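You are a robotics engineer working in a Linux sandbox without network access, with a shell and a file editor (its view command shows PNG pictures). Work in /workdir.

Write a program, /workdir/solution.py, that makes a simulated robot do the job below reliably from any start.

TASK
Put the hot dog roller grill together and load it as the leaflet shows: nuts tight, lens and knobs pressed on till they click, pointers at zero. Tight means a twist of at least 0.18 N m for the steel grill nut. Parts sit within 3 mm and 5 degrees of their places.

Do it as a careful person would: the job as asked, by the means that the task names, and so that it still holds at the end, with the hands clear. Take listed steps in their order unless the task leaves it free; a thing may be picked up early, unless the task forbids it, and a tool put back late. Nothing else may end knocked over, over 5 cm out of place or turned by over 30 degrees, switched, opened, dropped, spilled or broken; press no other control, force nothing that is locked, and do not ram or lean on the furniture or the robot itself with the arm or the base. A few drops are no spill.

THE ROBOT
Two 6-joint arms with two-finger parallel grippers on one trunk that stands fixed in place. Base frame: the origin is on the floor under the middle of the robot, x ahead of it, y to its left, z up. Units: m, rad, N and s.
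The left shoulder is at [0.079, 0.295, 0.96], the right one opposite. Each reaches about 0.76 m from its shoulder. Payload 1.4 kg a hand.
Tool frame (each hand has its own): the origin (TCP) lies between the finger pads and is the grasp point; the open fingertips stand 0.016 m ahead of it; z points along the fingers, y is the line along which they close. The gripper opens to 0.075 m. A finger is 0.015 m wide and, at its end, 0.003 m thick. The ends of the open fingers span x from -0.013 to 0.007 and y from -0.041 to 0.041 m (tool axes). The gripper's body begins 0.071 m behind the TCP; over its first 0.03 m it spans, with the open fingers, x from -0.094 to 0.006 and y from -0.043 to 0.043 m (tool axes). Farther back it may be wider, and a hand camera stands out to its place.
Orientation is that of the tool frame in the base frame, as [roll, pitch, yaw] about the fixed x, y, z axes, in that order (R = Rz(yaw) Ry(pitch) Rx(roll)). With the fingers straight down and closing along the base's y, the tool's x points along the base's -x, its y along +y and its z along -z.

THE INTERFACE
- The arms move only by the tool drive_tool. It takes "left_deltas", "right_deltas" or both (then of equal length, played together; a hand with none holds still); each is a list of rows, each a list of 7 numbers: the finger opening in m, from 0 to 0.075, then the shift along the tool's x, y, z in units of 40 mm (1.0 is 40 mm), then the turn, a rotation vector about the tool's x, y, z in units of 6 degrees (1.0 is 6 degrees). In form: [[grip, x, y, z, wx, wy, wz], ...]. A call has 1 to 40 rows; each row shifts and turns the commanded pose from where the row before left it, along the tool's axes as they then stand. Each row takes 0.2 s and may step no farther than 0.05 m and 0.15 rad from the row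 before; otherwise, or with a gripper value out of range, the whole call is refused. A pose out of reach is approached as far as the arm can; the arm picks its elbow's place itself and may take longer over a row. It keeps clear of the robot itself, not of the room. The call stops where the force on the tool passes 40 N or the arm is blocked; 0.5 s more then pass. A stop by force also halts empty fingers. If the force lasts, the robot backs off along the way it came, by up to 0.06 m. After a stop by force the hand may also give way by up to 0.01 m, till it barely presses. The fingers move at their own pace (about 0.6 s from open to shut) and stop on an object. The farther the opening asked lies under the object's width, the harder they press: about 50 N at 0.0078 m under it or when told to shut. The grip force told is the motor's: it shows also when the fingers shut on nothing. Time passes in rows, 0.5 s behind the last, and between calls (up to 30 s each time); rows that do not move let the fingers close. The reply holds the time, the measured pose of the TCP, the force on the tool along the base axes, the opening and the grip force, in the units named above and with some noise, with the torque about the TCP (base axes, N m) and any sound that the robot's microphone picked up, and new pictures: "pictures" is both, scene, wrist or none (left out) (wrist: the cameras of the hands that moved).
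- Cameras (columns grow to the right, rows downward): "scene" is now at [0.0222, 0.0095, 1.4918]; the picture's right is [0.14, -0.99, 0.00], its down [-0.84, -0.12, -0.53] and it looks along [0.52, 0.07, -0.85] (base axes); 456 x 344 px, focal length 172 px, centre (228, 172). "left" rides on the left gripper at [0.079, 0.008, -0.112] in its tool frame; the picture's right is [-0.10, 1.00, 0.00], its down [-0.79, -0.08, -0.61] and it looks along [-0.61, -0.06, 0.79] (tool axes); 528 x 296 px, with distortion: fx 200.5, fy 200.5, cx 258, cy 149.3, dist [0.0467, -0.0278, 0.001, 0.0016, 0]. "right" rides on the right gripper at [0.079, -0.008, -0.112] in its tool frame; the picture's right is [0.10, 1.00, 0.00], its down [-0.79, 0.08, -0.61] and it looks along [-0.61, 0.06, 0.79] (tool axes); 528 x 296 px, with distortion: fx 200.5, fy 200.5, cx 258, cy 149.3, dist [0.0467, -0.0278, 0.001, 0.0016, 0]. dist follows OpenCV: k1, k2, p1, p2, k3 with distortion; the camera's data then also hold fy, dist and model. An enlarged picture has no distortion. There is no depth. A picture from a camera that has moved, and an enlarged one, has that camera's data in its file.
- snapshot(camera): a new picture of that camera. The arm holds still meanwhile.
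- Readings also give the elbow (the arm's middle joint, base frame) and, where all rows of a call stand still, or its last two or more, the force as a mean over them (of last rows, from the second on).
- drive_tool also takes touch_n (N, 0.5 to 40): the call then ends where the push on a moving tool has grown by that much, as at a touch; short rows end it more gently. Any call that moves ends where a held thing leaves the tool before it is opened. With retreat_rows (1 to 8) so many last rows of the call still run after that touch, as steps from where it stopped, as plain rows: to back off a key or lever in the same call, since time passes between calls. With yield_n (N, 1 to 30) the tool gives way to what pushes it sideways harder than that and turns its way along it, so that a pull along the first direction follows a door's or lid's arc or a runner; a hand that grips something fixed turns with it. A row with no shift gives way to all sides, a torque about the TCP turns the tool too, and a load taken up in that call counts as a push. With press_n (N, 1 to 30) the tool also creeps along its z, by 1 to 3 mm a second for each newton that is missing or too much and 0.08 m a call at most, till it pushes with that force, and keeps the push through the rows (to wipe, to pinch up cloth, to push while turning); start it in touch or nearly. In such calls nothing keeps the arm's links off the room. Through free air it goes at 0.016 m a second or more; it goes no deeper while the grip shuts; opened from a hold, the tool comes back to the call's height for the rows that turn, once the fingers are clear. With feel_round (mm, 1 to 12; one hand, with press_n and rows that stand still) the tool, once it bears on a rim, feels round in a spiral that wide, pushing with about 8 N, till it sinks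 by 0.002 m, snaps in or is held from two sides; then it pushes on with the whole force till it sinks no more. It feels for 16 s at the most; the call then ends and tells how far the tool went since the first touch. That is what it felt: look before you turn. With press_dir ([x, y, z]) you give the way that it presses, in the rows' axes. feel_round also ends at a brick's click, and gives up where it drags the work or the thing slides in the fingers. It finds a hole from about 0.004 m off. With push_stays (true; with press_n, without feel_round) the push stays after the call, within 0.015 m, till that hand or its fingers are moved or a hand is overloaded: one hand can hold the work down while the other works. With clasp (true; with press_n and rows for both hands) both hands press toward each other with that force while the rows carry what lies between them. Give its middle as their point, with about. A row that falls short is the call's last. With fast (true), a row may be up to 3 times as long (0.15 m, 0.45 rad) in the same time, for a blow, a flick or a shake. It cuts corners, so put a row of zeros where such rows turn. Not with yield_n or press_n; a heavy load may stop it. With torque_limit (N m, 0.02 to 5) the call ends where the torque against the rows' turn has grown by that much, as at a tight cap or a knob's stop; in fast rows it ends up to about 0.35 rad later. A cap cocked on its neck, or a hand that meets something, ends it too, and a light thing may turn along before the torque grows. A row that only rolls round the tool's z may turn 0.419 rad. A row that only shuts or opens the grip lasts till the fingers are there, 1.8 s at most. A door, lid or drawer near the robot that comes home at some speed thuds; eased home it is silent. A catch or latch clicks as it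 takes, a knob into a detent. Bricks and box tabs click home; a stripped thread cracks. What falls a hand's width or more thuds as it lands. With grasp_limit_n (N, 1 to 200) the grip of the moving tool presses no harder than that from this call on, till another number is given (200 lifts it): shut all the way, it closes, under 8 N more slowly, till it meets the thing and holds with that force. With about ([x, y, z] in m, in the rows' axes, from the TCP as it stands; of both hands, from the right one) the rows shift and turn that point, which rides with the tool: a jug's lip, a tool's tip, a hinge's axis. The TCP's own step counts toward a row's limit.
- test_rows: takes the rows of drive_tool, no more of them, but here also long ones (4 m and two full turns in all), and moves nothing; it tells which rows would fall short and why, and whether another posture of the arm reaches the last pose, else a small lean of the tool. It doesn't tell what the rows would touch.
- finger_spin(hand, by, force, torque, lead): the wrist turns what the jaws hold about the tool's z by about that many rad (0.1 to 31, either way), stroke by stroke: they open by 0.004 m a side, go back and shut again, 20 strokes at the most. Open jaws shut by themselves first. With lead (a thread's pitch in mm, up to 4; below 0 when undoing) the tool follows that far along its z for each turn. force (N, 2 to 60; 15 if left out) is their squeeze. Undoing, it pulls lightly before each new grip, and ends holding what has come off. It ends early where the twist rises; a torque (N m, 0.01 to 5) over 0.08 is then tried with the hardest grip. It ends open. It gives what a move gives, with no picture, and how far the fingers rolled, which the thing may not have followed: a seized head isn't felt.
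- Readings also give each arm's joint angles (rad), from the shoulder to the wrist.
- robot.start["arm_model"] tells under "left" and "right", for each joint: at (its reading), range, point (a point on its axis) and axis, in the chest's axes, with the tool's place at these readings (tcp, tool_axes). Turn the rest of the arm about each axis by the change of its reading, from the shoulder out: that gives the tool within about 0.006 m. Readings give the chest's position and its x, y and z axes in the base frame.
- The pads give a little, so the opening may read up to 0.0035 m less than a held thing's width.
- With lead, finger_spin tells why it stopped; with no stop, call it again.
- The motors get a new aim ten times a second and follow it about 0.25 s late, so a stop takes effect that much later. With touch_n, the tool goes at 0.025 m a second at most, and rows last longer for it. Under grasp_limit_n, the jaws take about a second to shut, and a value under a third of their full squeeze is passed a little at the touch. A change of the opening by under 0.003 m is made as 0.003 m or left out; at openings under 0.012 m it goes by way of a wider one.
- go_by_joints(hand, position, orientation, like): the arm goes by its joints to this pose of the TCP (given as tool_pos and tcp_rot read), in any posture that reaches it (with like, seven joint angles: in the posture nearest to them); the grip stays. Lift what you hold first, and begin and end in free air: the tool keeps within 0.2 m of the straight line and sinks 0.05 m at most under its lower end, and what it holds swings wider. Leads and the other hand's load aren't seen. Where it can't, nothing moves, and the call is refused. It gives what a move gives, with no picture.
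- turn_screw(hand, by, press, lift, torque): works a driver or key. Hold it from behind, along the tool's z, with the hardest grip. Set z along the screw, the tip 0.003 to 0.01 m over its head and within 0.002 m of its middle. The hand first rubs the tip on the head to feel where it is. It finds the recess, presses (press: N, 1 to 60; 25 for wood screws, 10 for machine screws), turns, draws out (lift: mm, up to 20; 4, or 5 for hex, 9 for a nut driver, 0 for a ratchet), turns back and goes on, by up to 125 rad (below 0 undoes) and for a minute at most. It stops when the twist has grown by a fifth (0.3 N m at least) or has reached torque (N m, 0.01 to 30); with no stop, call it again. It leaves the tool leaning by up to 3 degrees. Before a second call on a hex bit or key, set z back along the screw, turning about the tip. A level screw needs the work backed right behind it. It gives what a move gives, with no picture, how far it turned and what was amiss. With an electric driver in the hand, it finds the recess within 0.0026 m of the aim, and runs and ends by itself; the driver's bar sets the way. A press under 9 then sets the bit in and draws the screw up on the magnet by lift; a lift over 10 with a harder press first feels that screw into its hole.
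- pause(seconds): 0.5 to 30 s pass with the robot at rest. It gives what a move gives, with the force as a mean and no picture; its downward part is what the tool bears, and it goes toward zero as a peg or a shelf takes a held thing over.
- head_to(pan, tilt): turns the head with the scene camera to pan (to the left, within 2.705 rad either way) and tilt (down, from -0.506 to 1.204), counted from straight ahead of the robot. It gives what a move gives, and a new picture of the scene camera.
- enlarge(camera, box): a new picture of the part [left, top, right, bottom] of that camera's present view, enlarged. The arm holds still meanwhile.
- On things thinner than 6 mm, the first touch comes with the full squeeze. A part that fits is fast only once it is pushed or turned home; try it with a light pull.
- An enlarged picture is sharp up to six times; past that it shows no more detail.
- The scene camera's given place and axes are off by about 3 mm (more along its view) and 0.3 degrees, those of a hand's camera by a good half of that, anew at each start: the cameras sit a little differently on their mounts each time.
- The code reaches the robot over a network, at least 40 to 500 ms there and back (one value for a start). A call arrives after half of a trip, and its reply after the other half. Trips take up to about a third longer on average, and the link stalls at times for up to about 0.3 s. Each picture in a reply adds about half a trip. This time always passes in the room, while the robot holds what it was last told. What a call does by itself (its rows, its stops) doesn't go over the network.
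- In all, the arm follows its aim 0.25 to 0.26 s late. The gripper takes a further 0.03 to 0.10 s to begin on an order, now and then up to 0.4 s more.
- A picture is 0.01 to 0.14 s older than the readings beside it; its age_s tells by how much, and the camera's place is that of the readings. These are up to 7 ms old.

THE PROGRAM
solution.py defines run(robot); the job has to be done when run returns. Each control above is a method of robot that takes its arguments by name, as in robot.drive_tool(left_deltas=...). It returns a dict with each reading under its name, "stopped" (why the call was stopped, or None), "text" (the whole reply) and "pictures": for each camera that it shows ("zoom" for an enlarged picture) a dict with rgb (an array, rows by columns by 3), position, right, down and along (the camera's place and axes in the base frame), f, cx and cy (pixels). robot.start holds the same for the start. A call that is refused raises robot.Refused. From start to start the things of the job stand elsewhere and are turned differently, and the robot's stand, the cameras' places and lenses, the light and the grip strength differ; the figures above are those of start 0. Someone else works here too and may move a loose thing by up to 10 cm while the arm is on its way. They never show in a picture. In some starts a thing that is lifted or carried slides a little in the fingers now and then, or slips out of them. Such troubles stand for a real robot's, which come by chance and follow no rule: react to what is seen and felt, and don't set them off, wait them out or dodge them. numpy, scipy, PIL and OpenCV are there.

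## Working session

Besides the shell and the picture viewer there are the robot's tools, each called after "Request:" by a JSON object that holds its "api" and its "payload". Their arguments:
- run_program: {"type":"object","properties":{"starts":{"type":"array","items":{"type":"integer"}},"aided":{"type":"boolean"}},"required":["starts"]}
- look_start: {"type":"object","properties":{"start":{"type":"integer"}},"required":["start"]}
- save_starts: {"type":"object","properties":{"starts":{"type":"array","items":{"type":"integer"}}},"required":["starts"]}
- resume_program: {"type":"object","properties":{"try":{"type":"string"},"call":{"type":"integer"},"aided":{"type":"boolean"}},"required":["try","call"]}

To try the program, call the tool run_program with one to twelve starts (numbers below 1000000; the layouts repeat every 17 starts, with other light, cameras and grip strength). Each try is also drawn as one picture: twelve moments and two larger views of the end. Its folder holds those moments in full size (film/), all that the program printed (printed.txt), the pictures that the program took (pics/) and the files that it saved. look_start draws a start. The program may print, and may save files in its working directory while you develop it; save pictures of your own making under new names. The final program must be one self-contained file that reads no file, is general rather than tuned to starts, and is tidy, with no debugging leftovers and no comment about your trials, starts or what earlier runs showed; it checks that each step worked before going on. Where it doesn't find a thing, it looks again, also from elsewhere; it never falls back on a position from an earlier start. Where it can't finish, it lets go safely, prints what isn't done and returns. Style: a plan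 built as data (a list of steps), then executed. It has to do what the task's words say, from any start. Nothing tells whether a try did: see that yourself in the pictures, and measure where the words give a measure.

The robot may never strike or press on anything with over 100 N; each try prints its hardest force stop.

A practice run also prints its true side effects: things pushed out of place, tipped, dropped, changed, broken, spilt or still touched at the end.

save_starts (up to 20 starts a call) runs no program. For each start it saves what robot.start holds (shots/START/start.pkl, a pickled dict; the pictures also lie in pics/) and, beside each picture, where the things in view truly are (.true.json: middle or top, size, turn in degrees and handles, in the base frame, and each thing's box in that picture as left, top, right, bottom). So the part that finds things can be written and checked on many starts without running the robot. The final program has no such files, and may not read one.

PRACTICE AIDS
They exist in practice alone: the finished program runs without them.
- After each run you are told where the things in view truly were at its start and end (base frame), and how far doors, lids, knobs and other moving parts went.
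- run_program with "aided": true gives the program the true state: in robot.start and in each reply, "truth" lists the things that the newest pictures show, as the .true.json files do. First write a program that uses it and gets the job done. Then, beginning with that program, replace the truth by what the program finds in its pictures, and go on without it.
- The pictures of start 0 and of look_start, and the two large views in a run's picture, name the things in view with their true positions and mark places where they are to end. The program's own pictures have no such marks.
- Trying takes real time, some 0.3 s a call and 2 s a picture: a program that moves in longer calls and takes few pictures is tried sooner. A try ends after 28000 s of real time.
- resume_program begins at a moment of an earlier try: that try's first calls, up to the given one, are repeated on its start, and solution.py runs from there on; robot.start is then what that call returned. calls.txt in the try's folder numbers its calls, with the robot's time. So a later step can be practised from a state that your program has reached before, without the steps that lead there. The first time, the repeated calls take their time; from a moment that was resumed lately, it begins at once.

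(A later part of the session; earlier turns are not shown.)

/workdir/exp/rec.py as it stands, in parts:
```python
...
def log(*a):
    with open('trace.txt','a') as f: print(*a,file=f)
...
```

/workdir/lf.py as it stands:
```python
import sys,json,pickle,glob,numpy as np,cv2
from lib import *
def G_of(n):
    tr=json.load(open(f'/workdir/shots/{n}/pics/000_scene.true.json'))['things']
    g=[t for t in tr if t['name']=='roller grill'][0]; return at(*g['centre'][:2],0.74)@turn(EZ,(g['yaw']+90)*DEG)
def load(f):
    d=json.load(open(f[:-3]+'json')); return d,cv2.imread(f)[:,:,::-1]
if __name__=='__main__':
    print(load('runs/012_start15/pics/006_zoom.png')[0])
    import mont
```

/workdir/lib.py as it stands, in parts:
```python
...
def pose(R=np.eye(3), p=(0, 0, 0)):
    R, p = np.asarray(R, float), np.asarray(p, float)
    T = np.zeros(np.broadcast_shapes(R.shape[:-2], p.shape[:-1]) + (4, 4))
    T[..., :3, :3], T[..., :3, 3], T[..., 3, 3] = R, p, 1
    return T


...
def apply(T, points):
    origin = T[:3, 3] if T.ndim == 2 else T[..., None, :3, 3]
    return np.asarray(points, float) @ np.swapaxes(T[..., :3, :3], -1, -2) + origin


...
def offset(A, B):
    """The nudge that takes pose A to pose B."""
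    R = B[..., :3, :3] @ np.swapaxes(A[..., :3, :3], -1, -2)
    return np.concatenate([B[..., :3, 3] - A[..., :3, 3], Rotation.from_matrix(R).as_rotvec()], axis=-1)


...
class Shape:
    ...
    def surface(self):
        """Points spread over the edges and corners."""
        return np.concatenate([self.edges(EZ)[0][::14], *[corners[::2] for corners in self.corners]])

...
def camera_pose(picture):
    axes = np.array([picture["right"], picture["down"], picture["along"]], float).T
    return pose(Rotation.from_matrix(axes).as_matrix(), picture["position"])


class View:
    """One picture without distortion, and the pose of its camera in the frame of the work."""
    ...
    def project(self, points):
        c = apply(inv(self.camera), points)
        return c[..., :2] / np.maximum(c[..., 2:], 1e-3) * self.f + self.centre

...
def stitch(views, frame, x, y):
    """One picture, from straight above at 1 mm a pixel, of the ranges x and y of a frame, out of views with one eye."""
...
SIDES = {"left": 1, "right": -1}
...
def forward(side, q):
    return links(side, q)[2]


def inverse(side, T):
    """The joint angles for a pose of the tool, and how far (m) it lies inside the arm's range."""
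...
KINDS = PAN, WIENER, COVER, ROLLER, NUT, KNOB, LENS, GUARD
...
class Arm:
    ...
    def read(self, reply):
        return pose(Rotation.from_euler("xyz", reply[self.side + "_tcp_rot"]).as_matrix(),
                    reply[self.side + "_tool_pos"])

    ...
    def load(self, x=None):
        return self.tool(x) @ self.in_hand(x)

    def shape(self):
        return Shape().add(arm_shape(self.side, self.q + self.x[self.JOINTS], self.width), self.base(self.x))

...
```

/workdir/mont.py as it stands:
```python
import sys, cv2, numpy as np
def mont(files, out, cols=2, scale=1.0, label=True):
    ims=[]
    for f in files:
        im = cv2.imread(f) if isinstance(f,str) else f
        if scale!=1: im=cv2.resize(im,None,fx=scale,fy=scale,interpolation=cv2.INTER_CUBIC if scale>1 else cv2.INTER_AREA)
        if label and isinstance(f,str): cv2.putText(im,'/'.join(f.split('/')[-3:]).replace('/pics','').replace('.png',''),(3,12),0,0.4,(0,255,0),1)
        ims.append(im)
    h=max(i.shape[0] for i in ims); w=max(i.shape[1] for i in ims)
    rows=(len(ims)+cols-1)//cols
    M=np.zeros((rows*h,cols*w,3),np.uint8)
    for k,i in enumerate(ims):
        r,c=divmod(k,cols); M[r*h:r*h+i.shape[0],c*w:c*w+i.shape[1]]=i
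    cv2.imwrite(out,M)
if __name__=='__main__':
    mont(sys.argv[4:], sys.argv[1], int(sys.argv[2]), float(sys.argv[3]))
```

```bash
cd /workdir && awk '/STEP left nut/{p=1} /STEP right nut/{p=0} p{print}' runs/017_start6/trace.txt | cut -c1-170 | awk '/<< check/{p=1} p' > /tmp/n.txt; head -24 /tmp/n.txt; echo; grep " fo " /tmp/n.txt | grep -v "f 0$" | awk '{print $1,$(NF-6),$(NF-5),$(NF-4),"w",$(NF-2),"f",$NF}' | head -70 | paste - - 
```

```text
#334 << check nut share 0.63 n 122 off [0.1 0.0 -0.6 0.1 -0.1 0.0] sd [0.33 0.16 0.19 0.43 0.30 2.00]
#335  swing l q [25 61 35 64 125 56] miss [0.9 0.8 -1.3 0.2 0.2 -0.2] t 626
#336 SEE l grill ok share 0.56 n 40 off [0.2 -0.0 0.2 -0.0 -0.0 -0.0] sd [0.77 0.46 0.68 0.18 0.12 0.15] tool [-0.1 0.0 -0.2 0.0 0.0 0.0] 0.4s
#337   mv l way [0 -0 -31] miss [-0.9 0.8 -4.2 0.3 0.7 -0.1] lead [0 0 0] F [-0.4 0.3 0.1] M [0.02 0.06 0.00] w 49.8
#338   mv l way [-1 1 -4] miss [0.9 0.0 1.3 -0.0 -0.0 -0.0] lead [-1 1 -3] F [-0.8 0.0 0.5] M [-0.01 0.01 0.03] w 49.8
#339  jaws l 0.0 -> 29.0 f 14 moved [-0.3 0.3 -1.1 0.1 0.1 0.0] F [1.1 -1.1 1.3]
#340   fo l 22 miss [1.7 0.3 0.6 -0.7 -0.3 -0.6] F [-3.5 1.0 2.3] M [-0.04 0.02 0.02] w 28.8 f 13
#342  jaws l 50.0 -> 49.8 f 0 moved [0.3 0.2 -0.1 0.1 -0.1 0.0] F [0.3 -0.4 0.7]
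#343   fo l 11 miss [0.9 0.3 -0.5 0.2 0.1 -0.1] F [-0.2 -0.1 0.0] M [-0.02 -0.04 0.01] w 49.8 f 0
#344   mv l way [1 -0 -0] miss [0.3 -0.2 -1.0 0.3 -0.0 0.1] lead [0 0 0] F [-2.9 1.6 -1.1] M [0.01 -0.03 0.00] w 49.8
#345  jaws l 0.0 -> 29.5 f 14 moved [-0.0 1.0 -1.0 0.3 -0.2 0.3] F [-1.0 1.7 0.3]
#346   fo l 22 miss [1.8 -0.0 0.4 -0.7 -0.1 -0.7] F [-1.4 0.1 1.3] M [-0.02 0.19 0.05] w 29.5 f 14
#348  jaws l 50.0 -> 49.6 f 0 moved [0.2 0.1 0.4 0.0 -0.1 0.1] F [0.5 -0.2 -0.3]
#349   fo l 11 miss [2.0 -0.4 0.0 0.3 0.2 0.1] F [-1.8 1.1 0.4] M [-0.04 -0.03 -0.01] w 49.6 f 0
#350   mv l way [2 -1 0] miss [1.6 -0.2 -1.8 0.3 0.3 0.1] lead [0 0 0] F [0.0 0.6 -0.1] M [0.02 0.02 -0.01] w 49.6
#351   mv l way [2 -0 -2] miss [-0.4 0.2 -0.2 0.2 0.2 -0.3] lead [1 -0 -1] F [-0.7 1.3 0.3] M [0.01 0.02 0.01] w 49.6
#352  jaws l 0.0 -> 29.3 f 15 moved [-0.6 0.2 -2.4 0.6 0.5 0.1] F [0.3 -0.2 0.5]
#353   fo l 22 miss [0.7 -0.3 0.4 -0.6 -0.2 -0.7] F [1.9 0.6 0.6] M [-0.01 0.13 0.04] w 29.3 f 14
#355  jaws l 50.0 -> 50.3 f 0 moved [0.1 -0.2 -0.6 -0.0 0.1 -0.0] F [0.0 -1.1 -0.8]
#356   fo l 11 miss [-0.4 -0.6 -0.6 0.2 0.2 -0.2] F [-2.9 2.2 -1.0] M [0.01 0.01 0.01] w 50.3 f 0
#357   mv l way [0 -1 -1] miss [0.7 -0.2 -0.5 0.3 0.1 0.0] lead [0 0 0] F [-3.1 3.0 0.2] M [-0.04 0.00 -0.04] w 50.3
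#358  jaws l 0.0 -> 29.3 f 14 moved [-0.6 -0.7 -0.1 0.2 -0.2 0.2] F [-2.8 0.6 1.0]
#359   fo l 22 miss [1.0 0.5 0.3 -0.3 0.2 -0.9] F [-1.3 0.5 1.4] M [-0.07 0.13 0.05] w 29.3 f 14
#361  jaws l 50.0 -> 50.3 f 0 moved [-0.2 0.8 -1.5 0.2 -0.0 0.1] F [1.2 -0.5 0.4]

#340 [-0.04 0.02 0.02] w 28.8 f 13	#346 [-0.02 0.19 0.05] w 29.5 f 14
#353 [-0.01 0.13 0.04] w 29.3 f 14	#359 [-0.07 0.13 0.05] w 29.3 f 14
#366 [-0.02 -0.08 0.05] w 29.5 f 14	#373 [-0.10 0.19 0.02] w 28.8 f 15
#380 [-0.03 0.13 0.02] w 29.5 f 15	#387 [-0.07 0.12 0.06] w 29.5 f 14
#393 [-0.03 0.16 0.02] w 28.8 f 12	#400 [-0.03 0.12 0.01] w 29.5 f 14
#406 [-0.08 0.05 0.05] w 28.8 f 12	#413 [-0.04 0.15 0.09] w 29.5 f 15
#420 [0.01 0.04 0.06] w 29.1 f 12	#426 [-0.03 0.08 0.04] w 29.1 f 9
#432 [-0.07 0.06 0.03] w 29.4 f 14	#438 [-0.07 0.19 0.09] w 28.8 f 12
#444 [-0.05 0.13 0.09] w 29.3 f 14	#451 [-0.05 0.03 0.03] w 29.4 f 8
#458 [0.00 0.14 0.01] w 28.7 f 13	#464 [-0.01 0.04 0.07] w 29.4 f 14
#471 [-0.01 0.02 0.04] w 28.8 f 8	#478 [-0.01 -0.03 0.14] w 28.8 f 11
#493 [-0.02 0.03 0.17] w 28.8 f 11	#501 [-0.04 -0.03 0.09] w 28.3 f 8
#508 [-0.02 -0.03 0.02] w 28.8 f 11	#515 [-0.01 0.02 0.06] w 28.1 f 8
#523 [0.01 0.00 0.03] w 28.8 f 10	#530 [0.00 0.04 0.06] w 28.3 f 9
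#537 [-0.07 0.07 0.07] w 29.3 f 10	#544 [-0.06 0.04 0.03] w 29.1 f 9
#551 [0.02 0.04 0.11] w 28.3 f 8	#559 [0.00 0.01 0.06] w 28.3 f 8
#566 [-0.07 0.10 0.05] w 29.3 f 10	#573 [-0.01 -0.01 0.05] w 28.1 f 9
#580 [-0.08 0.11 0.11] w 29.3 f 11	#588 [-0.03 -0.02 0.10] w 26.7 f 13
#596 [-0.01 -0.01 0.07] w 29.4 f 12	#604 [0.01 -0.07 0.08] w 29.4 f 12
#629 [-0.08 0.17 0.04] w 29.7 f 12	#636 [-0.03 0.00 0.11] w 29.5 f 11
#642 [-0.03 0.02 0.06] w 28.7 f 8	#648 [0.01 -0.02 0.08] w 29.5 f 11
#655 [0.01 -0.02 0.07] w 28.8 f 8	#661 [-0.03 -0.04 0.11] w 29.5 f 12
#668 [-0.03 0.11 0.14] w 29.5 f 12	#675 [0.00 0.05 0.16] w 29.5 f 13
#682 [0.01 -0.01 0.05] w 28.8 f 9	#689 [-0.06 0.05 0.16] w 29.8 f 12
#696 [-0.01 0.05 0.14] w 29.5 f 11	#703 [-0.04 -0.05 0.02] w 28.8 f 9
#710 [-0.02 0.06 0.04] w 29.5 f 12	#717 [-0.07 0.02 0.09] w 29.5 f 13
#724 [-0.01 0.01 0.05] w 29.0 f 9	#731 [-0.02 0.09 0.16] w 29.7 f 14
#738 [0.03 -0.04 0.12] w 29.4 f 13	#745 [-0.08 0.03 0.10] w 29.5 f 12
#752 [0.00 0.05 0.13] w 29.5 f 14	#759 [-0.07 0.12 0.20] w 29.5 f 13
#766 [0.01 -0.03 0.12] w 29.5 f 12	#773 [-0.06 0.08 0.17] w 29.5 f 12
#780 [-0.05 0.14 0.12] w 29.5 f 12	#786 [-0.02 0.04 0.13] w 29.5 f 13
#793 [-0.05 0.00 0.09] w 29.1 f 10	#801 [-0.07 0.01 0.11] w 29.1 f 10
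#808 [0.00 0.01 0.15] w 29.5 f 11	#815 [0.02 -0.04 0.10] w 29.5 f 12
```

```bash
cd /workdir && ls -l --time-style=+%H:%M:%S runs/017_start6/state_* runs/017_start7/state_* runs/017_start6/trace.txt runs/017_start2/trace.txt| awk '{print $6,$7}' | head -20; head -3 runs/017_start6/calls.txt | cut -c1-200; awk '/STEP right axle/{p=1} /STEP left nut/{p=0} p{print}' runs/017_start6/trace.txt | cut -c1-190 | sed -n 2,34p
```

```text
21:02:54 runs/017_start2/trace.txt
20:57:13 runs/017_start6/state_110_roller_3.pkl
20:58:28 runs/017_start6/state_134_roller_4.pkl
20:53:06 runs/017_start6/state_14_drip_pan.pkl
20:59:33 runs/017_start6/state_157_roller_5.pkl
21:00:42 runs/017_start6/state_184_left_axle_cover.pkl
21:02:39 runs/017_start6/state_224_right_axle_cover.pkl
21:06:27 runs/017_start6/state_306_left_nut.pkl
20:54:49 runs/017_start6/state_50_roller_1.pkl
21:35:25 runs/017_start6/state_819_right_nut.pkl
20:56:16 runs/017_start6/state_88_roller_2.pkl
21:58:10 runs/017_start6/trace.txt
20:52:59 runs/017_start7/state_14_drip_pan.pkl
21:00:53 runs/017_start7/state_252_roller_1.pkl
21:02:39 runs/017_start7/state_291_roller_2.pkl
1 3.1 s drive_tool
2 6.4 s drive_tool
3 6.8 s snapshot
#224 >> pull axle cover left cost 38.6 tilt 60 push 4 [217.3 300.4 0.5] yaw 82.8 way [-48 14 0] to [180.0 310.7 0.5] yaw 58.3
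#225  swing l q [-5 75 51 -3 85 57] miss [2.5 0.2 -2.8 0.1 -0.3 -0.1] t 408
#226 SEE l cover ok share 0.70 n 227 off [2.5 -0.2 -0.5 -0.1 -0.2 -0.1] sd [0.62 0.14 0.23 0.15 0.17 0.39] tool [-0.1 0.2 0.5 0.1 0.0 -0.0] 0.3s
#227   mv l way [17 -12 -19] miss [0.3 -2.3 -6.5 -0.1 0.3 -0.0] lead [0 0 0] F [-0.3 0.5 0.8] M [0.01 0.02 -0.03] w 0.0
#228   mv l way [0 -2 -6] miss [0.8 -1.7 1.9 -0.1 -0.2 -0.1] lead [0 -2 -5] F [-4.7 -0.7 0.4] M [0.03 -0.07 -0.01] w 0.0
#229   mv l way [8 -11 -9] miss [4.4 -0.0 12.6 0.1 -1.5 -0.0] lead [0 -2 -5] F [2.0 -0.2 -0.9] M [0.01 0.00 0.02] w 0.0
#230   mv l way [4 -0 13] miss [5.5 0.4 19.4 0.2 -2.4 -0.1] lead [3 -2 4] F [-2.3 0.0 1.0] M [-0.01 -0.04 -0.05] w 0.0
#231   mv l way [-10 5 19] miss [-1.3 3.7 1.0 0.2 -0.4 -0.2] lead [7 -1 12] F [-0.1 0.0 2.8] M [-0.04 -0.08 -0.01] w 0.0 push [-0.0 -0.0 -4.0]
#232   mv l way [-18 8 1] miss [-0.8 2.3 1.4 -0.0 -1.3 0.0] lead [6 1 13] F [2.4 -0.5 2.1] M [0.01 -0.05 0.01] w 0.0 push [-0.0 -0.0 -4.0]
#233   mv l way [-17 7 1] miss [-0.1 0.7 1.5 -0.0 -1.3 0.2] lead [6 2 14] F [2.6 0.3 2.0] M [-0.01 -0.03 0.01] w 0.0 push [-0.0 -0.0 -4.0]
#234   mv l way [-0 1 1] miss [-2.4 -2.7 -8.6 -0.1 0.0 -0.0] lead [6 3 15] F [2.7 0.1 -0.5] M [-0.03 0.06 0.06] w 0.0
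#236   mv l way [4 -1 30] miss [2.5 -0.7 6.3 0.0 -0.5 -0.1] lead [0 0 0] F [-0.4 -1.2 -0.2] M [-0.01 -0.03 0.01] w 0.0
#237  swing l q [-57 -18 115 80 90 -0] miss [-0.8 -0.2 -0.7 -0.3 0.5 0.1] t 433
#238 << find_again axle cover True [189.8 306.9 0.5] yaw 65.3
#238 << pull [189.8 306.9 0.5] yaw 65.3
#238 >> pull axle cover left cost 5.5 tilt 45 push 4 [189.8 306.9 0.5] yaw 65.3 way [-68 18 0] to [133.5 316.5 0.5] yaw 34.0
#239  swing l q [-5 66 62 10 87 86] miss [2.4 -5.2 -2.0 -0.3 -0.1 -0.4] t 442
#240 SEE l cover ok share 0.82 n 170 off [1.6 2.6 -2.5 0.0 0.2 0.2] sd [0.42 0.18 0.43 0.23 0.25 0.19] tool [0.8 -0.4 2.2 -0.0 -0.3 -0.1] 0.0s
#241   mv l way [21 -4 -21] miss [0.8 -2.5 -2.9 -0.2 0.5 -0.0] lead [0 0 0] F [-2.4 -0.5 1.1] M [-0.02 -0.02 0.05] w 0.0
#242   mv l way [1 -2 -3] miss [-0.4 -0.7 -1.7 -0.0 0.1 -0.1] lead [1 -2 -2] F [0.1 -0.8 0.6] M [0.02 -0.02 0.00] w 0.0
#243   mv l way [11 -1 -13] miss [-2.0 -1.6 -5.4 -0.1 0.4 -0.1] lead [1 -2 -2] F [-3.6 -0.7 0.5] M [0.01 0.00 0.00] w 0.0
#244   mv l way [-2 -2 -5] miss [-0.2 -0.1 -1.0 0.1 0.3 0.0] lead [-1 -3 -6] F [1.0 0.3 0.3] M [0.03 0.01 0.03] w 0.0
#245   mv l way [-23 6 -1] miss [-2.2 4.3 0.9 0.1 0.6 -0.2] lead [-1 -3 -6] F [2.4 0.7 3.7] M [-0.03 -0.06 0.00] w 0.0 push [-0.0 -0.0 -4.0]
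#246   mv l way [-25 11 1] miss [2.9 4.6 12.9 -0.2 -0.8 0.3] lead [-2 -0 -5] F [3.3 -1.3 1.9] M [-0.06 -0.03 -0.01] w 0.0 push [-0.0 -0.0 -4.0]
#247   mv l way [-19 11 13] miss [5.0 2.1 12.5 -0.1 -1.9 0.5] lead [-0 3 1] F [2.8 -0.9 2.4] M [-0.02 -0.05 0.03] w 0.0 push [-0.0 -0.0 -4.0]
#248   mv l way [5 2 13] miss [-0.3 -2.6 -1.4 -0.0 -1.2 0.2] lead [3 4 7] F [-0.5 -0.7 -0.5] M [0.01 -0.01 -0.01] w 0.0
#250   mv l way [4 -1 30] miss [2.2 -1.0 5.8 0.2 -0.1 -0.0] lead [0 0 0] F [0.2 -0.7 0.0] M [0.01 -0.05 -0.01] w 0.0
#251  swing l q [-58 -17 115 80 90 0] miss [-0.8 -0.6 -0.0 -0.3 0.6 -0.4] t 467
#252 << find_again axle cover True [188.1 306.8 0.4] yaw 65.2
#252 << pull [188.1 306.8 0.4] yaw 65.2
#252 >> pull axle cover left cost 5.4 tilt 45 push 4 [188.1 306.8 0.4] yaw 65.2 way [-68 18 0] to [131.8 316.4 0.5] yaw 33.9
#253  swing l q [-5 65 63 9 87 87] miss [3.1 -0.8 -1.9 -0.4 -0.1 -0.3] t 477
#254 SEE l cover ok share 0.83 n 163 off [2.3 -1.1 -1.4 -0.1 0.0 -0.1] sd [0.43 0.19 0.44 0.24 0.25 0.21] tool [0.3 0.3 1.2 0.0 -0.1 0.0] 0.0s
```

```bash
cd /workdir && python3 - <<'E'
import pickle,numpy as np
np.set_printoptions(precision=3,suppress=True,linewidth=200)
from lib import *
f=open('runs/017_start6/log.pkl','rb')
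while True:
    n,name,k,d=pickle.load(f)
    if n in (225,227,228,229,230,231,233,244,245,246): 
        T=pose(Rotation.from_euler('xyz',d['left_tcp_rot']).as_matrix(),d['left_tool_pos']); q=inverse('left',T)[0]
        print(n,np.array(d['left_tool_pos']),np.array(d['left_joint angles']),q,forward('left',q)[:3,3]-T[:3,3],d['left_contact_force'])
    if n>250: break
E
ls runs/017_start6/film; awk '/STEP right axle/{p=1} /STEP left nut/{p=0} p{print}' runs/017_start6/trace.txt | cut -c1-190 | grep -E "^#27[0-7]"
```

```text
225 [0.757 0.314 0.786] [-0.093  1.309  0.     0.885 -0.052  1.485  0.998] [-0.093  1.307  0.891 -0.057  1.486  0.998] [ 0. -0. -0.] [0.2, -0.2, 0.0]
227 [0.773 0.301 0.774] [-0.072  1.44   0.     0.674  0.01   1.499  1.007] [-0.07   1.438  0.68   0.008  1.5    1.007] [ 0. -0.  0.] [-0.3, 0.5, 0.8]
228 [0.773 0.301 0.765] [-0.07   1.463  0.     0.654  0.017  1.503  1.009] [-0.069  1.462  0.658  0.015  1.503  1.009] [-0. -0.  0.] [-4.7, -0.7, 0.4]
229 [0.777 0.29  0.744] [-0.051  1.602  0.     0.436  0.117  1.517  1.019] [-0.051  1.598  0.444  0.113  1.515  1.019] [ 0. -0. -0.] [2.0, -0.2, -0.9]
230 [0.776 0.29  0.738] [-0.051  1.655  0.     0.342  0.176  1.515  1.019] [-0.05   1.647  0.359  0.167  1.516  1.02 ] [0. 0. 0.] [-2.3, 0.0, 1.0]
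231 [0.766 0.294 0.756] [-0.058  1.438  0.     0.745 -0.045  1.513  1.023] [-0.057  1.436  0.75  -0.048  1.516  1.022] [-0.  0. -0.] [-0.1, 0.0, 2.8]
233 [0.733 0.306 0.756] [-0.084  1.267  0.     1.101 -0.213  1.489  1.   ] [-0.084  1.266  1.102 -0.215  1.489  1.   ] [-0. -0.  0.] [2.6, 0.3, 2.0]
244 [0.747 0.303 0.758] [-0.082  1.421  0.     0.653  0.318  1.518  1.515] [-0.082  1.419  0.658  0.316  1.517  1.516] [0. 0. 0.] [1.0, 0.3, 0.3]
245 [0.726 0.308 0.756] [-0.093  1.285  0.     0.949  0.154  1.515  1.515] [-0.091  1.283  0.952  0.153  1.516  1.515] [-0.  0.  0.] [2.4, 0.7, 3.7]
246 [0.698 0.314 0.745] [-0.108  1.196  0.     1.169  0.045  1.503  1.492] [-0.108  1.196  1.17   0.045  1.503  1.492] [-0.  0.  0.] [3.3, -1.3, 1.9]
00_0s.png
01_84s.png
02_144s.png
03_287s.png
04_442s.png
05_758s.png
06_934s.png
07_1287s.png
08_1595s.png
09_2188s.png
10_2556s.png
11_2873s.png
#270   mv l way [11 -1 -15] miss [-2.8 -0.5 -7.4 -0.1 0.7 0.0] lead [0 0 0] F [-1.5 0.0 0.0] M [-0.01 -0.03 -0.01] w 0.0
#271   mv l way [-3 -0 -7] miss [0.1 -0.0 0.0 -0.0 0.3 0.1] lead [-2 -0 -5] F [-4.3 -0.9 1.6] M [-0.01 0.00 0.00] w 0.0
#272   mv l way [-22 7 0] miss [-2.9 4.4 1.2 -0.1 1.1 -0.0] lead [-2 -0 -5] F [2.2 -0.9 3.7] M [0.01 -0.03 -0.01] w 0.0 push [-0.0 -0.0 -4.0]
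#273   mv l way [-26 11 1] miss [-1.8 1.9 1.9 -0.1 0.9 -0.0] lead [-4 2 -4] F [1.2 -1.2 4.3] M [0.02 -0.10 0.01] w 0.0 push [-0.0 -0.0 -4.0]
#274   mv l way [-24 9 2] miss [-1.0 0.8 1.2 -0.1 0.6 0.1] lead [-5 3 -3] F [3.2 0.8 2.9] M [-0.04 -0.01 -0.03] w 0.0 push [-0.0 -0.0 -4.0]
#275   mv l way [-1 1 1] miss [1.9 0.3 0.0 0.2 0.5 0.1] lead [-5 4 -3] F [2.8 0.0 -1.4] M [0.00 0.02 0.00] w 0.0
#277   mv l way [4 -1 30] miss [1.9 -0.6 4.1 0.1 -0.4 -0.1] lead [0 0 0] F [0.2 0.7 -0.6] M [0.00 -0.04 -0.03] w 0.0
```

```bash
cd /workdir && grep -E "^#267" runs/017_start6/trace.txt; cat survey_dev.py | head -60; head -12 runs/017_start2/trace.txt | cut -c1-150; ls runs/017_start2/pics | grep png | head -18 | tr '\n' ' '
```

```text
#267  swing l q [-3 66 58 19 87 86] miss [1.9 -1.0 -1.5 -0.2 -0.2 -0.1] t 511
from dev import *
import lib
from lib import *
def load_survey(s,run='012'):
    d=f'/workdir/runs/{run}_start{s}'
    L=load_log(d); G,cams=pickle.load(open(d+'/survey.pkl','rb'))
    z=[r['pictures']['zoom'] for n,name,k,r in L if name=='enlarge'][-8:]
    return G,[View(p,c) for p,c in zip(z,cams)],L[0][3]['truth']
def mosaic(G,views,z=0.0,step=0.0015):
    xs=np.arange(0.36,-0.32,-step); ys=np.arange(0.66,-0.66,-step)
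    X,Y=np.meshgrid(xs,ys,indexing='ij'); P=apply(G,np.c_[X.ravel(),Y.ravel(),np.full(X.size,z)]).reshape(X.shape+(3,))
    out=np.zeros(X.shape+(3,),np.uint8); best=np.zeros(X.shape)
    for v in views:
        px=v.project(P); m=np.minimum(px,v.size-1-px).min(-1); c=v.sample(v.rgb,px); k=m>best; out[k]=c[k]; best[k]=m[k]
    return out[:,:,::-1].copy()
STARTS=[0,1,2,3,5,6,7,10,12,13,15]
if __name__=='__main__':
    ims=[]
    for s in STARTS:
        G,V,truth=load_survey(s); im=mosaic(G,V,0.012,0.002); cv2.putText(im,str(s),(5,20),0,.7,(0,255,0),2); ims.append(im)
    mont(ims,'v/mos.png',3,0.95)
#1  swing l q [-57 -17 115 80 90 0] miss [-1.7 -0.5 0.6 -0.1 -0.1 0.1] t 3
#2  swing r q [-57 -17 114 80 90 0] miss [-2.0 0.7 -0.2 0.2 -0.0 -0.5] t 7
#7  swing l q [-34 -29 75 35 91 -0] miss [-0.8 -2.4 5.8 0.2 -1.0 -0.6] t 15
#15 == [1, 4, 2, 5, 2, 2, 1, 1]
#15 == STEP drip pan t 15 cpu 17
#16  swing l q [-5 -8 110 52 90 -0] miss [-0.6 -1.0 -2.9 0.0 0.6 -0.1] t 41
#17 SEE l fingers ok share 0.84 n 125 off [-1.0 3.3 1.3 0.1 -0.1 0.1] sd [0.19 0.13 0.22 0.10 0.23 0.29] tool [-0.0 0.0 -0.0 0.0 0.0 0.0] 0.2s
#18 SEE l grill ok share 0.75 n 463 off [-23.6 2.2 -17.5 1.0 4.8 0.1] sd [0.32 0.17 0.34 0.14 0.16 0.10] tool [1.3 2.5 9.9 -1.0 -4.7 -0.1] 0.8s
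#19 SEE l grill ok share 0.74 n 831 off [-0.0 0.1 0.3 0.1 0.0 0.1] sd [0.12 0.07 0.12 0.05 0.06 0.04] tool [-0.1 0.5 -0.3 -0.1 -0.0 -0.1] 0.1s
#20  swing l q [7 -15 145 15 98 -51] miss [-0.3 -1.6 0.3 0.5 -0.3 -0.5] t 46
#21 SEE l grill ok share 0.78 n 673 off [4.1 2.2 -1.1 -0.0 0.1 0.2] sd [0.17 0.12 0.14 0.07 0.05 0.04] tool [-4.4 -1.8 0.9 -0.0 -0.0 -0.3] 0.6s
#22  swing l q [-10 1 120 39 89 54] miss [0.4 -0.4 0.1 -0.3 0.1 0.1] t 52
000_left.png 000_right.png 000_scene.png 004_scene.png 005_zoom.png 006_zoom.png 007_zoom.png 010_zoom.png 011_zoom.png 012_zoom.png 013_zoom.png 014_zoom.png 015_zoom.png 016_zoom.png 017_zoom.png 020_zoom.png 021_zoom.png 022_zoom.png 
```

```bash
cd /workdir && cat > pano.py <<'E'
from lf import *
def logs(d):
    f=open(d+'/log.pkl','rb'); L=[]
    try:
        while True: L.append(pickle.load(f))
    except EOFError: return L
def pano(d,first):
    st=pickle.load(open(sorted(glob.glob(d+'/state_*pan.pkl'))[0],'rb')); V=[]
    for f in sorted(glob.glob(d+'/pics/*_zoom.png'))[first:first+8]:
        p,im=load(f); p['rgb']=im; V.append(View(p,camera_pose(p)@st['fix']))
    return st,stitch(V,st['leaflet'],(-.42,.24),(-.6,.6))
if __name__=='__main__':
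    ims=[]
    for d in sys.argv[1:]:
        st,v=pano('runs/'+d,3); im=v.rgb[:,:,::-1].copy(); K={k.name:k for k in KINDS}
        for n,T,*_ in st['things']:
            for u,w in v.project(apply(T,K[n].shape.surface())): cv2.circle(im,(int(u),int(w)),1,(0,255,0),-1)
        ims.append(im)
    cv2.imwrite('v/a.png',np.vstack(ims))
E
python3 pano.py 017_start2 017_start6
```

```text
(no output)
```

View /workdir/v/a.png

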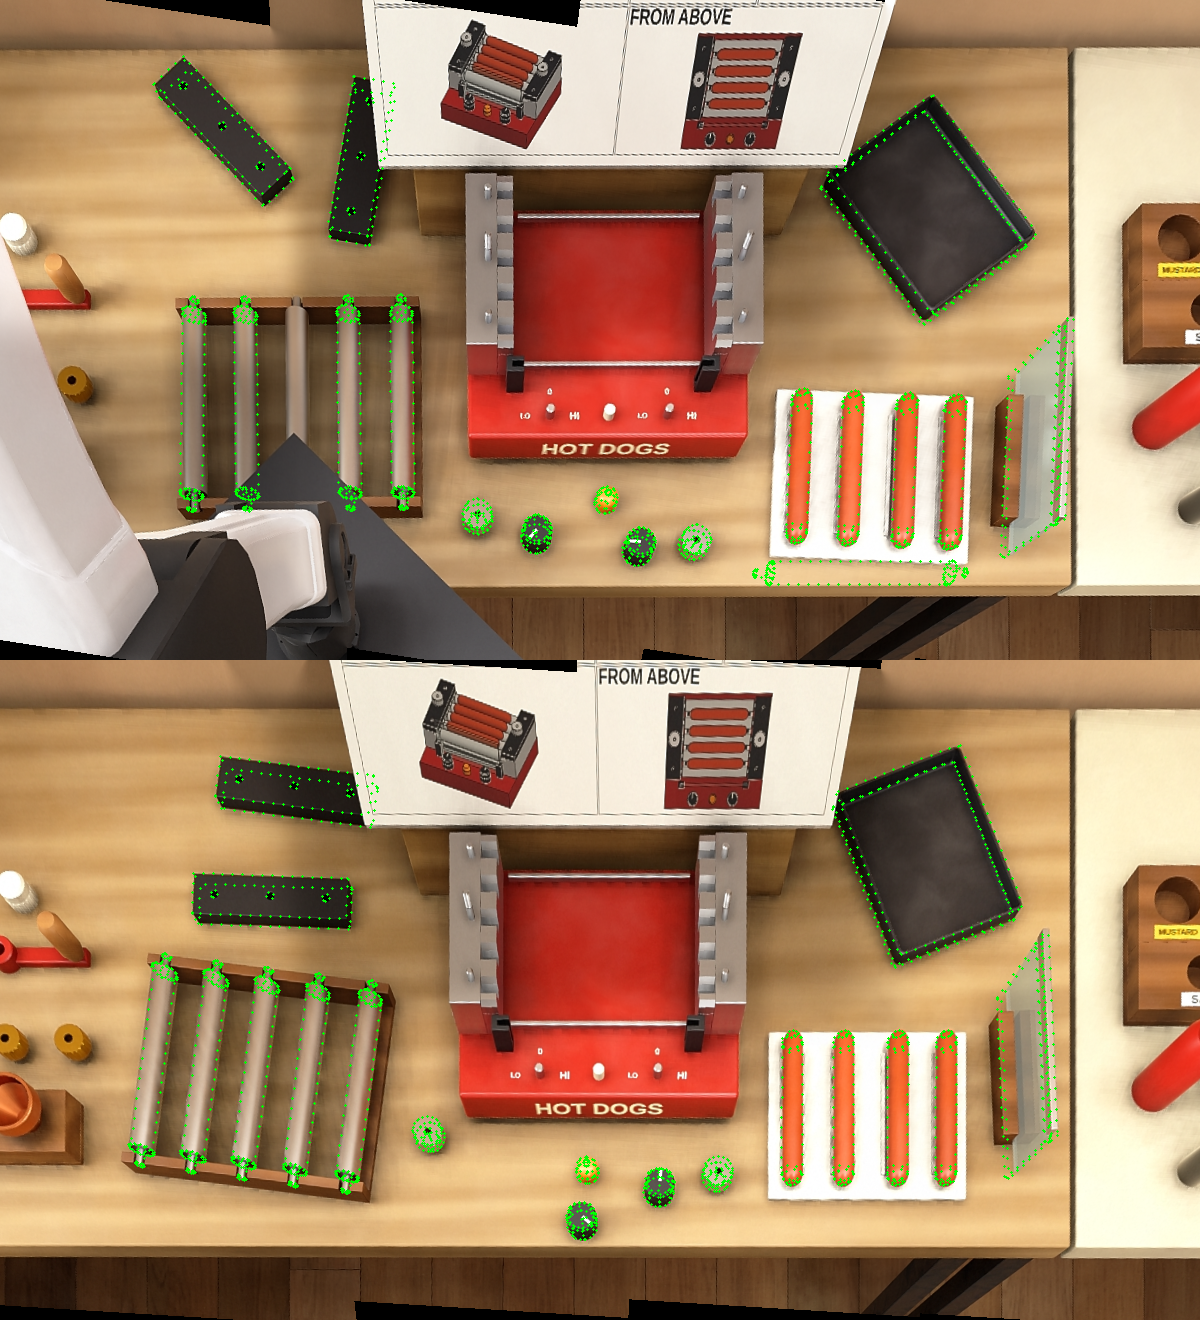

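```bash
cd /workdir && awk '/STEP roller 1/{exit} {print}' runs/017_start6/trace.txt | cut -c1-190 | sed -n '/>> pick/,$p'; ls runs/017_start6/o_00[2-5]*pan* runs/017_start6/o_005*check*; python3 mont.py v/a.png 2 1.0 $(ls runs/017_start6/o_00[2-4]*pan*) runs/017_start6/o_0050_check.jpg runs/017_start2/o_0109_check.jpg
```

```text
#22 >> pick drip pan right cost 6.0 hold [36 -64 23] tilt 40 lean 0 [151.5 -323.4 0.2] yaw 21.2
#23  swing r q [2 61 57 25 78 -13] miss [0.6 -0.4 -4.8 0.2 0.4 0.1] t 51
#24 SEE r pan ok share 0.68 n 313 off [1.6 -0.5 -0.6 0.1 0.2 0.6] sd [0.22 0.11 0.15 0.12 0.08 0.11] tool [-0.2 -0.3 0.4 -0.0 -0.1 0.0] 0.4s
#25   mv r way [2 -3 -30] miss [2.2 -1.2 -2.7 -0.0 -0.4 0.2] lead [0 0 0] F [-3.4 0.0 -0.4] M [0.02 0.04 -0.01] w 22.3
#26   mv r way [2 -1 -23] miss [-1.5 -1.1 -3.0 0.0 0.3 0.3] lead [2 -1 -2] F [1.3 -0.1 0.6] M [0.01 0.02 0.02] w 22.3
#27   mv r way [-2 -1 -3] miss [-1.2 -0.4 -0.6 0.0 0.3 -0.2] lead [0 -2 -4] F [-1.5 0.2 0.6] M [-0.03 -0.06 0.00] w 22.3
#28  jaws r 0.0 -> 2.2 f 51 moved [0.5 -0.2 -0.7 -0.0 -0.2 -0.1] F [-0.2 0.5 2.1]
#29   mv r way [-0 0 35] miss [2.3 0.1 7.2 -0.0 -1.0 -0.1] lead [0 0 0] F [-2.3 0.6 -1.3] M [0.07 0.04 0.05] w 2.2
#30 SEE r pan ok share 0.63 n 368 off [0.8 1.2 0.1 0.2 0.3 0.2] sd [0.25 0.16 0.13 0.10 0.06 0.18] tool [0.0 0.1 -0.0 0.0 0.0 0.0] 0.4s
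#31  swing r q [23 58 47 58 54 -58] miss [7.4 5.1 8.8 1.6 -2.2 0.7] t 67
#32 SEE r pan ok share 0.72 n 325 off [0.2 1.2 -0.5 -0.0 -0.1 -0.2] sd [0.17 0.21 0.13 0.07 0.08 0.14] tool [0.0 -0.0 -0.0 -0.0 -0.0 -0.0] 0.4s
#32 SEE r grill ok share 0.63 n 464 off [-0.2 1.2 1.5 0.2 -0.1 0.2] sd [0.12 0.17 0.15 0.09 0.05 0.05] tool [0.2 -0.5 -1.3 -0.2 0.1 -0.2] 0.4s
#33   mv r way [2 2 -11] miss [-0.1 0.2 -3.2 0.2 0.1 0.3] lead [0 0 0] F [0.6 0.1 -1.1] M [-0.05 0.11 -0.03] w 2.2
#34   mv r way [-0 0 -9] miss [0.9 -0.8 1.1 -0.1 -0.1 -0.1] lead [-0 0 -3] F [-3.6 -0.9 -1.6] M [-0.10 0.07 -0.04] w 2.2
#35 SEE r pan ok share 0.76 n 316 off [0.1 0.1 0.0 0.1 0.0 -0.1] sd [0.15 0.20 0.12 0.07 0.07 0.12] tool [0.0 -0.0 -0.0 0.0 -0.0 -0.0] 0.3s
#35 SEE r grill ok share 0.64 n 481 off [-0.2 0.0 0.2 0.1 -0.0 -0.0] sd [0.13 0.14 0.13 0.07 0.04 0.05] tool [0.1 0.1 -0.1 -0.1 -0.0 0.0] 0.4s
#36   mv r way [1 -1 -1] miss [0.5 -0.9 -0.8 -0.0 -0.0 -0.0] lead [-0 0 -3] F [0.3 -0.5 -0.8] M [-0.10 0.12 -0.01] w 2.2
#37   mv r way [0 -1 -1] miss [0.6 -1.0 -0.5 -0.0 -0.1 -0.1] lead [0 -0 -3] F [0.0 1.5 -1.6] M [-0.05 0.10 0.00] w 2.2
#38   mv r way [1 -1 -0] miss [0.3 -0.1 0.9 -0.1 -0.1 -0.2] lead [1 -1 -3] F [-1.0 -0.5 -1.5] M [-0.06 0.09 0.03] w 2.2
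#39   mv r way [0 -0 -9] miss [-0.4 -0.1 1.1 0.0 -0.2 -0.1] lead [1 -1 -3] F [0.8 1.5 -2.2] M [-0.06 0.10 0.00] w 2.2 push [0.0 0.0 0.0]
#40   mv r way [-0 -0 -7] miss [-0.4 -0.1 0.1 -0.0 -0.0 -0.2] lead [1 -1 -3] F [-1.9 -1.1 -0.8] M [-0.04 0.10 0.00] w 2.2 push [-0.0 -0.0 -0.0]
#41   mv r way [-0 -0 -7] miss [-1.0 -0.3 0.4 -0.1 -0.0 -0.1] lead [1 -1 -3] F [-0.1 -0.9 -0.8] M [-0.03 0.08 -0.01] w 2.2 push [-0.0 -0.0 -0.0]
#42   mv r way [-1 -0 -7] miss [-1.4 -0.5 -1.7 -0.2 0.2 -0.2] lead [1 -1 -3] F [-0.1 0.1 -1.9] M [-0.08 0.13 -0.02] w 2.2 push [-0.0 -0.0 -0.0]
#43   mv r way [-1 -1 -7] miss [-1.0 -0.5 0.2 -0.2 0.1 -0.1] lead [1 -1 -3] F [1.0 0.1 -1.9] M [-0.08 0.11 -0.02] w 2.2 push [-0.0 -0.0 -0.0]
#44   mv r way [-1 -1 -5] miss [-0.8 -0.4 0.6 -0.2 0.1 -0.1] lead [1 -1 -3] F [0.7 -0.2 -2.0] M [-0.09 0.10 0.03] w 2.2 push [-0.0 -0.0 -0.0]
#45   mv r way [-1 -0 1] miss [-0.9 0.1 0.9 -0.1 0.3 -0.1] lead [1 -1 -3] F [0.8 1.0 1.5] M [-0.26 0.15 0.00] w 2.2 push [-0.0 -0.0 -1.2]
#46   mv r way [-1 0 1] miss [-1.1 0.0 1.2 -0.0 0.2 -0.0] lead [1 -1 -3] F [-1.2 -0.4 2.0] M [-0.21 0.10 -0.01] w 2.2 push [-0.0 -0.0 -2.4]
#46 << lower True [27.7 0.0 44.0] yaw -90.0
#48  jaws r 22.0 -> 22.3 f 0 moved [5.6 -0.2 2.4 -0.4 -1.2 -0.1] F [-0.3 0.2 0.8]
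#49   mv r way [-1 -0 35] miss [0.3 0.3 5.5 0.1 -0.4 -0.0] lead [0 0 0] F [-2.5 -1.2 0.9] M [-0.03 0.00 -0.02] w 22.3
#50 SEE r grill ok share 0.63 n 595 off [-1.1 0.5 -0.5 -0.1 0.2 -0.0] sd [0.10 0.12 0.10 0.06 0.04 0.04] tool [0.9 -0.5 0.4 0.0 -0.2 0.0] 0.6s
#50 << check drip pan share 0.68 n 126 off [-0.1 0.7 0.3 0.2 -0.3 -0.2] sd [0.17 1.16 0.33 0.21 0.39 0.19]
runs/017_start6/o_0024_pan.jpg
runs/017_start6/o_0030_pan.jpg
runs/017_start6/o_0032_pan.jpg
runs/017_start6/o_0035_pan.jpg
runs/017_start6/o_0050_check.jpg
```

View /workdir/v/a.png

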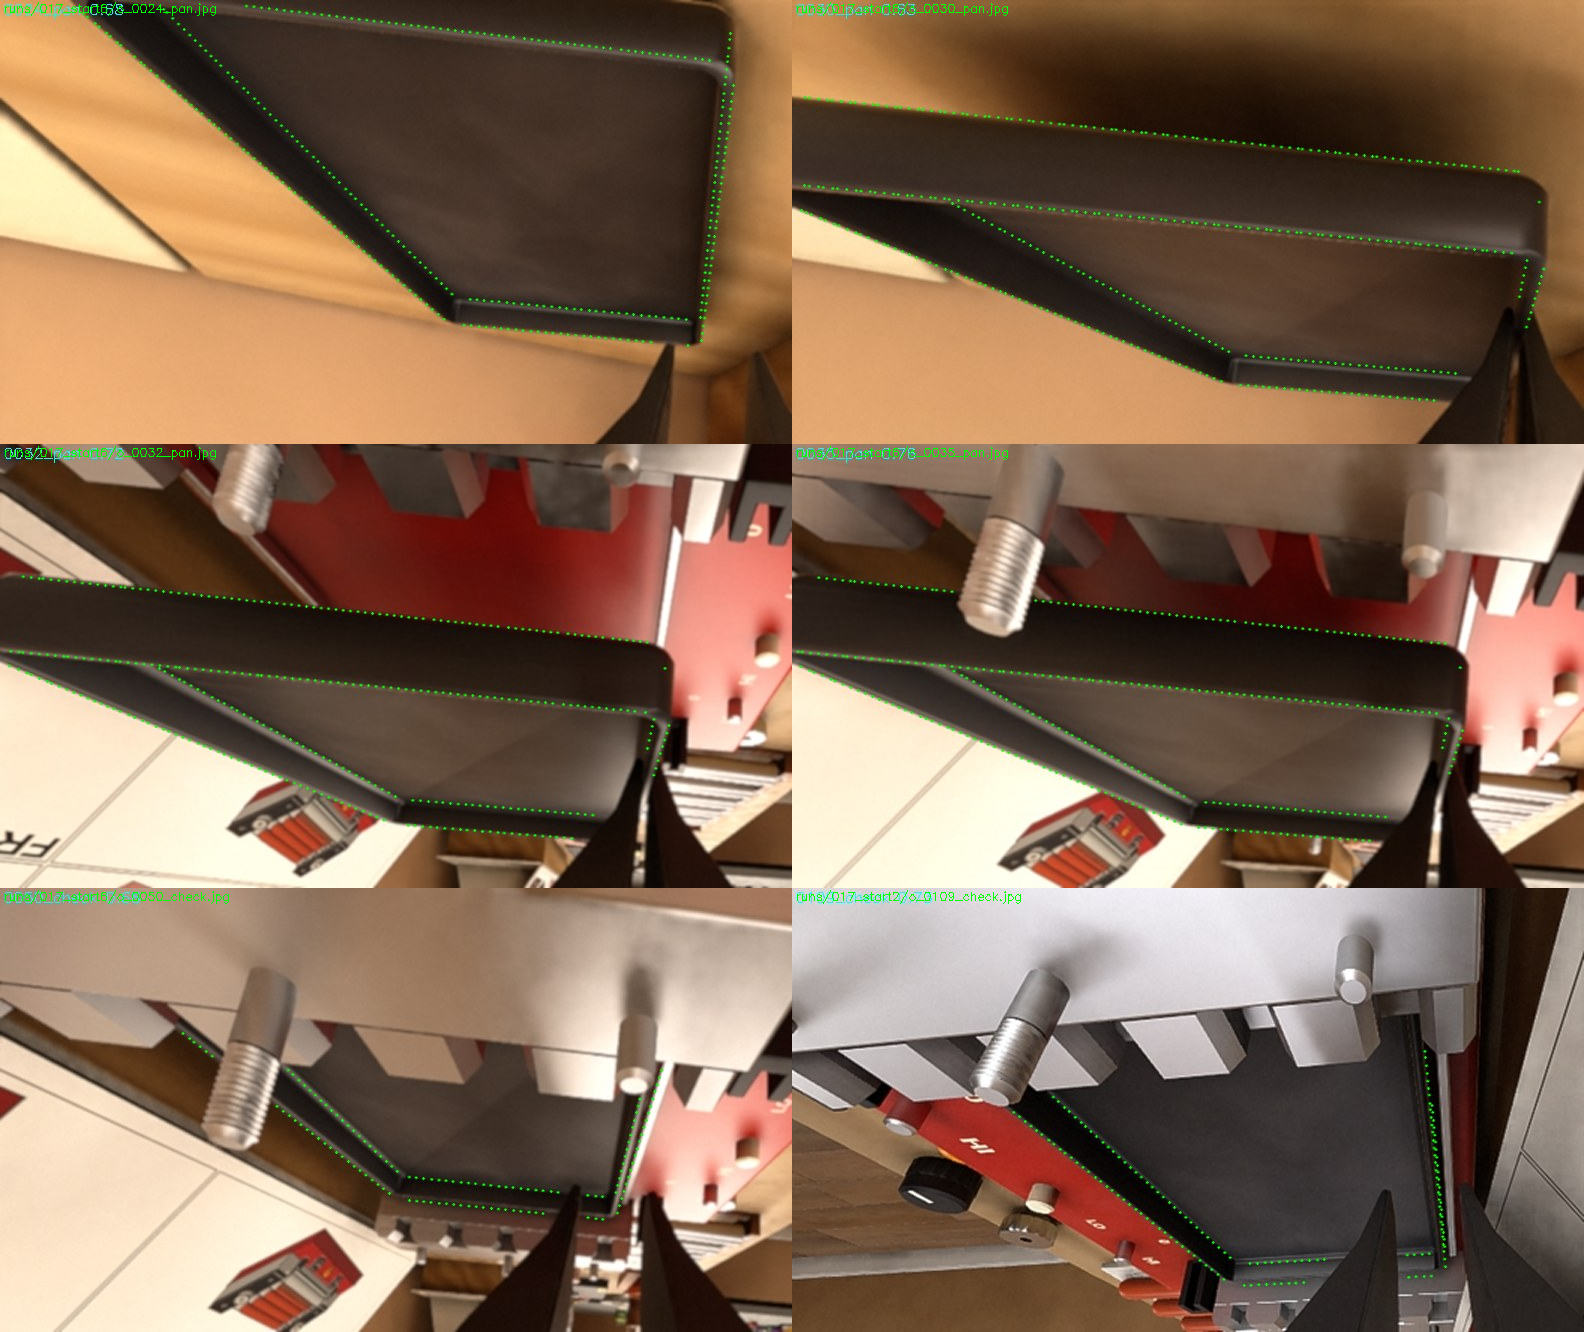

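```bash
cd /workdir && cat > rel.py <<'E'
from pano import *
np.set_printoptions(precision=1,suppress=True,linewidth=200)
import re
for d in sys.argv[2:]:
    L={n:(name,k,r) for n,name,k,r in logs('runs/'+d)}; tr=open(f'runs/{d}/trace.txt').read()
    for m in re.finditer(r'#(\d+) << lower True[^\n]*\n(?:[^\n]*\n){1,5}?#\d+ << check ([a-z ]+) share',tr):
        if sys.argv[1] not in m[2]: continue
        n=int(m[1]); h=[s for s in SIDES if s+'_deltas' in L[n][1]][0]
        P=lambda i:pose(Rotation.from_euler('xyz',L[i][2][h+'_tcp_rot']).as_matrix(),L[i][2][h+'_tool_pos'])
        print(d,m[2],h,n,*[f"| {offset(P(i-1),P(i))*([1e3]*3+[57.3]*3)} F{np.array(L[i][2][h+'_contact_force'])}" for i in (n+1,n+2)])
E
python3 rel.py pan 017_start6 017_start2 015_start7 015_start3 015_start9 016_start7 016_start10 016_start11;  python3 rel.py ll 017_start6 017_start2;  python3 rel.py cover 017_start6;  python3 rel.py nut 017_start6
```

```text
017_start6 drip pan right 46 | [-0.4  0.3  0.2  0.   0.1 -0. ] F[-1.1 -0.1 -1.1] | [ 5.7 -0.3  2.2 -0.4 -1.2 -0.1] F[-0.3  0.2  0.8]
017_start2 drip pan left 105 | [-0.1  0.4 -0.5  0.2  0.2  0. ] F[-1.   0.  -1.1] | [-0.2 -0.9  0.2 -0.4 -0.   0.1] F[-0.2  0.4  0.3]
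017_start6 roller left 84 | [ 0.1 -0.5  0.5 -0.  -0.1 -0.1] F[-0.4  0.3  0.5] | [ 0.   0.1 -0.1  0.   0.   0. ] F[0.7 0.6 0.4]
017_start6 roller left 106 | [ 0.2  0.1  0.3  0.1 -0.2  0. ] F[-0.3 -1.5  0.6] | [0.  0.4 0.7 0.1 0.3 0. ] F[-0.7  0.5  0.3]
017_start6 roller left 130 | [ 0.4  0.8  0.3 -0.  -0.1  0.1] F[ 0.2  0.8 -0.3] | [-0.4  0.  -0.2  0.   0.1 -0. ] F[-1.1  0.4  1.1]
017_start6 roller left 153 | [ 0.  -0.9  0.2 -0.  -0.2  0.1] F[-1.3  0.2  1.6] | [-0.5  0.6 -0.9  0.   0.1 -0. ] F[ 0.6 -0.6 -0.2]
017_start6 roller left 180 | [-0.2 -0.7 -0.1  0.1 -0.  -0.1] F[-2.6  1.6 -0.2] | [ 0.2  0.2  0.3 -0.1  0.   0. ] F[-0.9  0.8  0.2]
017_start2 roller left 127 | [0.2 0.2 0.3 0.  0.1 0.1] F[-1.   0.6 -0.6] | [-0.1 -0.1  0.1  0.   0.   0. ] F[-0.9  0.   0.2]
017_start2 roller left 150 | [ 0.2  0.   0.7  0.2 -0.  -0.1] F[1.  0.  0.9] | [ 0.2 -0.4 -0.2  0.   0.1  0.1] F[-0.8 -0.4 -0.3]
017_start2 roller left 173 | [0.3 0.  0.4 0.  0.  0. ] F[-0.7 -0.3 -1.5] | [ 0.  -0.1  0.4  0.   0.2  0. ] F[-1.4  0.6  0.6]
017_start6 axle cover left 220 | [0.  0.1 0.5 0.  0.  0. ] F[ 1.2 -0.8 -1.2] | [-0.1 -0.2 -0.4  0.   0.   0. ] F[ 0.2 -0.1  0.2]
017_start6 axle cover left 302 | [ 0.4 -0.2  0.6 -0.1 -0.1  0. ] F[ 1.4 -2.7  1.5] | [-0.6 -0.5 -0.4  0.  -0.  -0.1] F[-0.2 -0.4  0.1]
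017_start6 nut left 330 | [ 0.3 -0.2  0.8 -0.  -0.1  0.1] F[ 1.5 -1.2  1.3] | [-0.2 -0.7 -0.3  0.  -0.  -0.1] F[ 0.5 -1.1  0. ]
017_start6 nut right 838 | [-0.4  1.7  0.3 -0.   0.1  0.2] F[-0.8  0.  -0.9] | [ 0.8  0.1  1.7  0.  -0.1  0. ] F[ 0.1 -0.2 -0.5]
```

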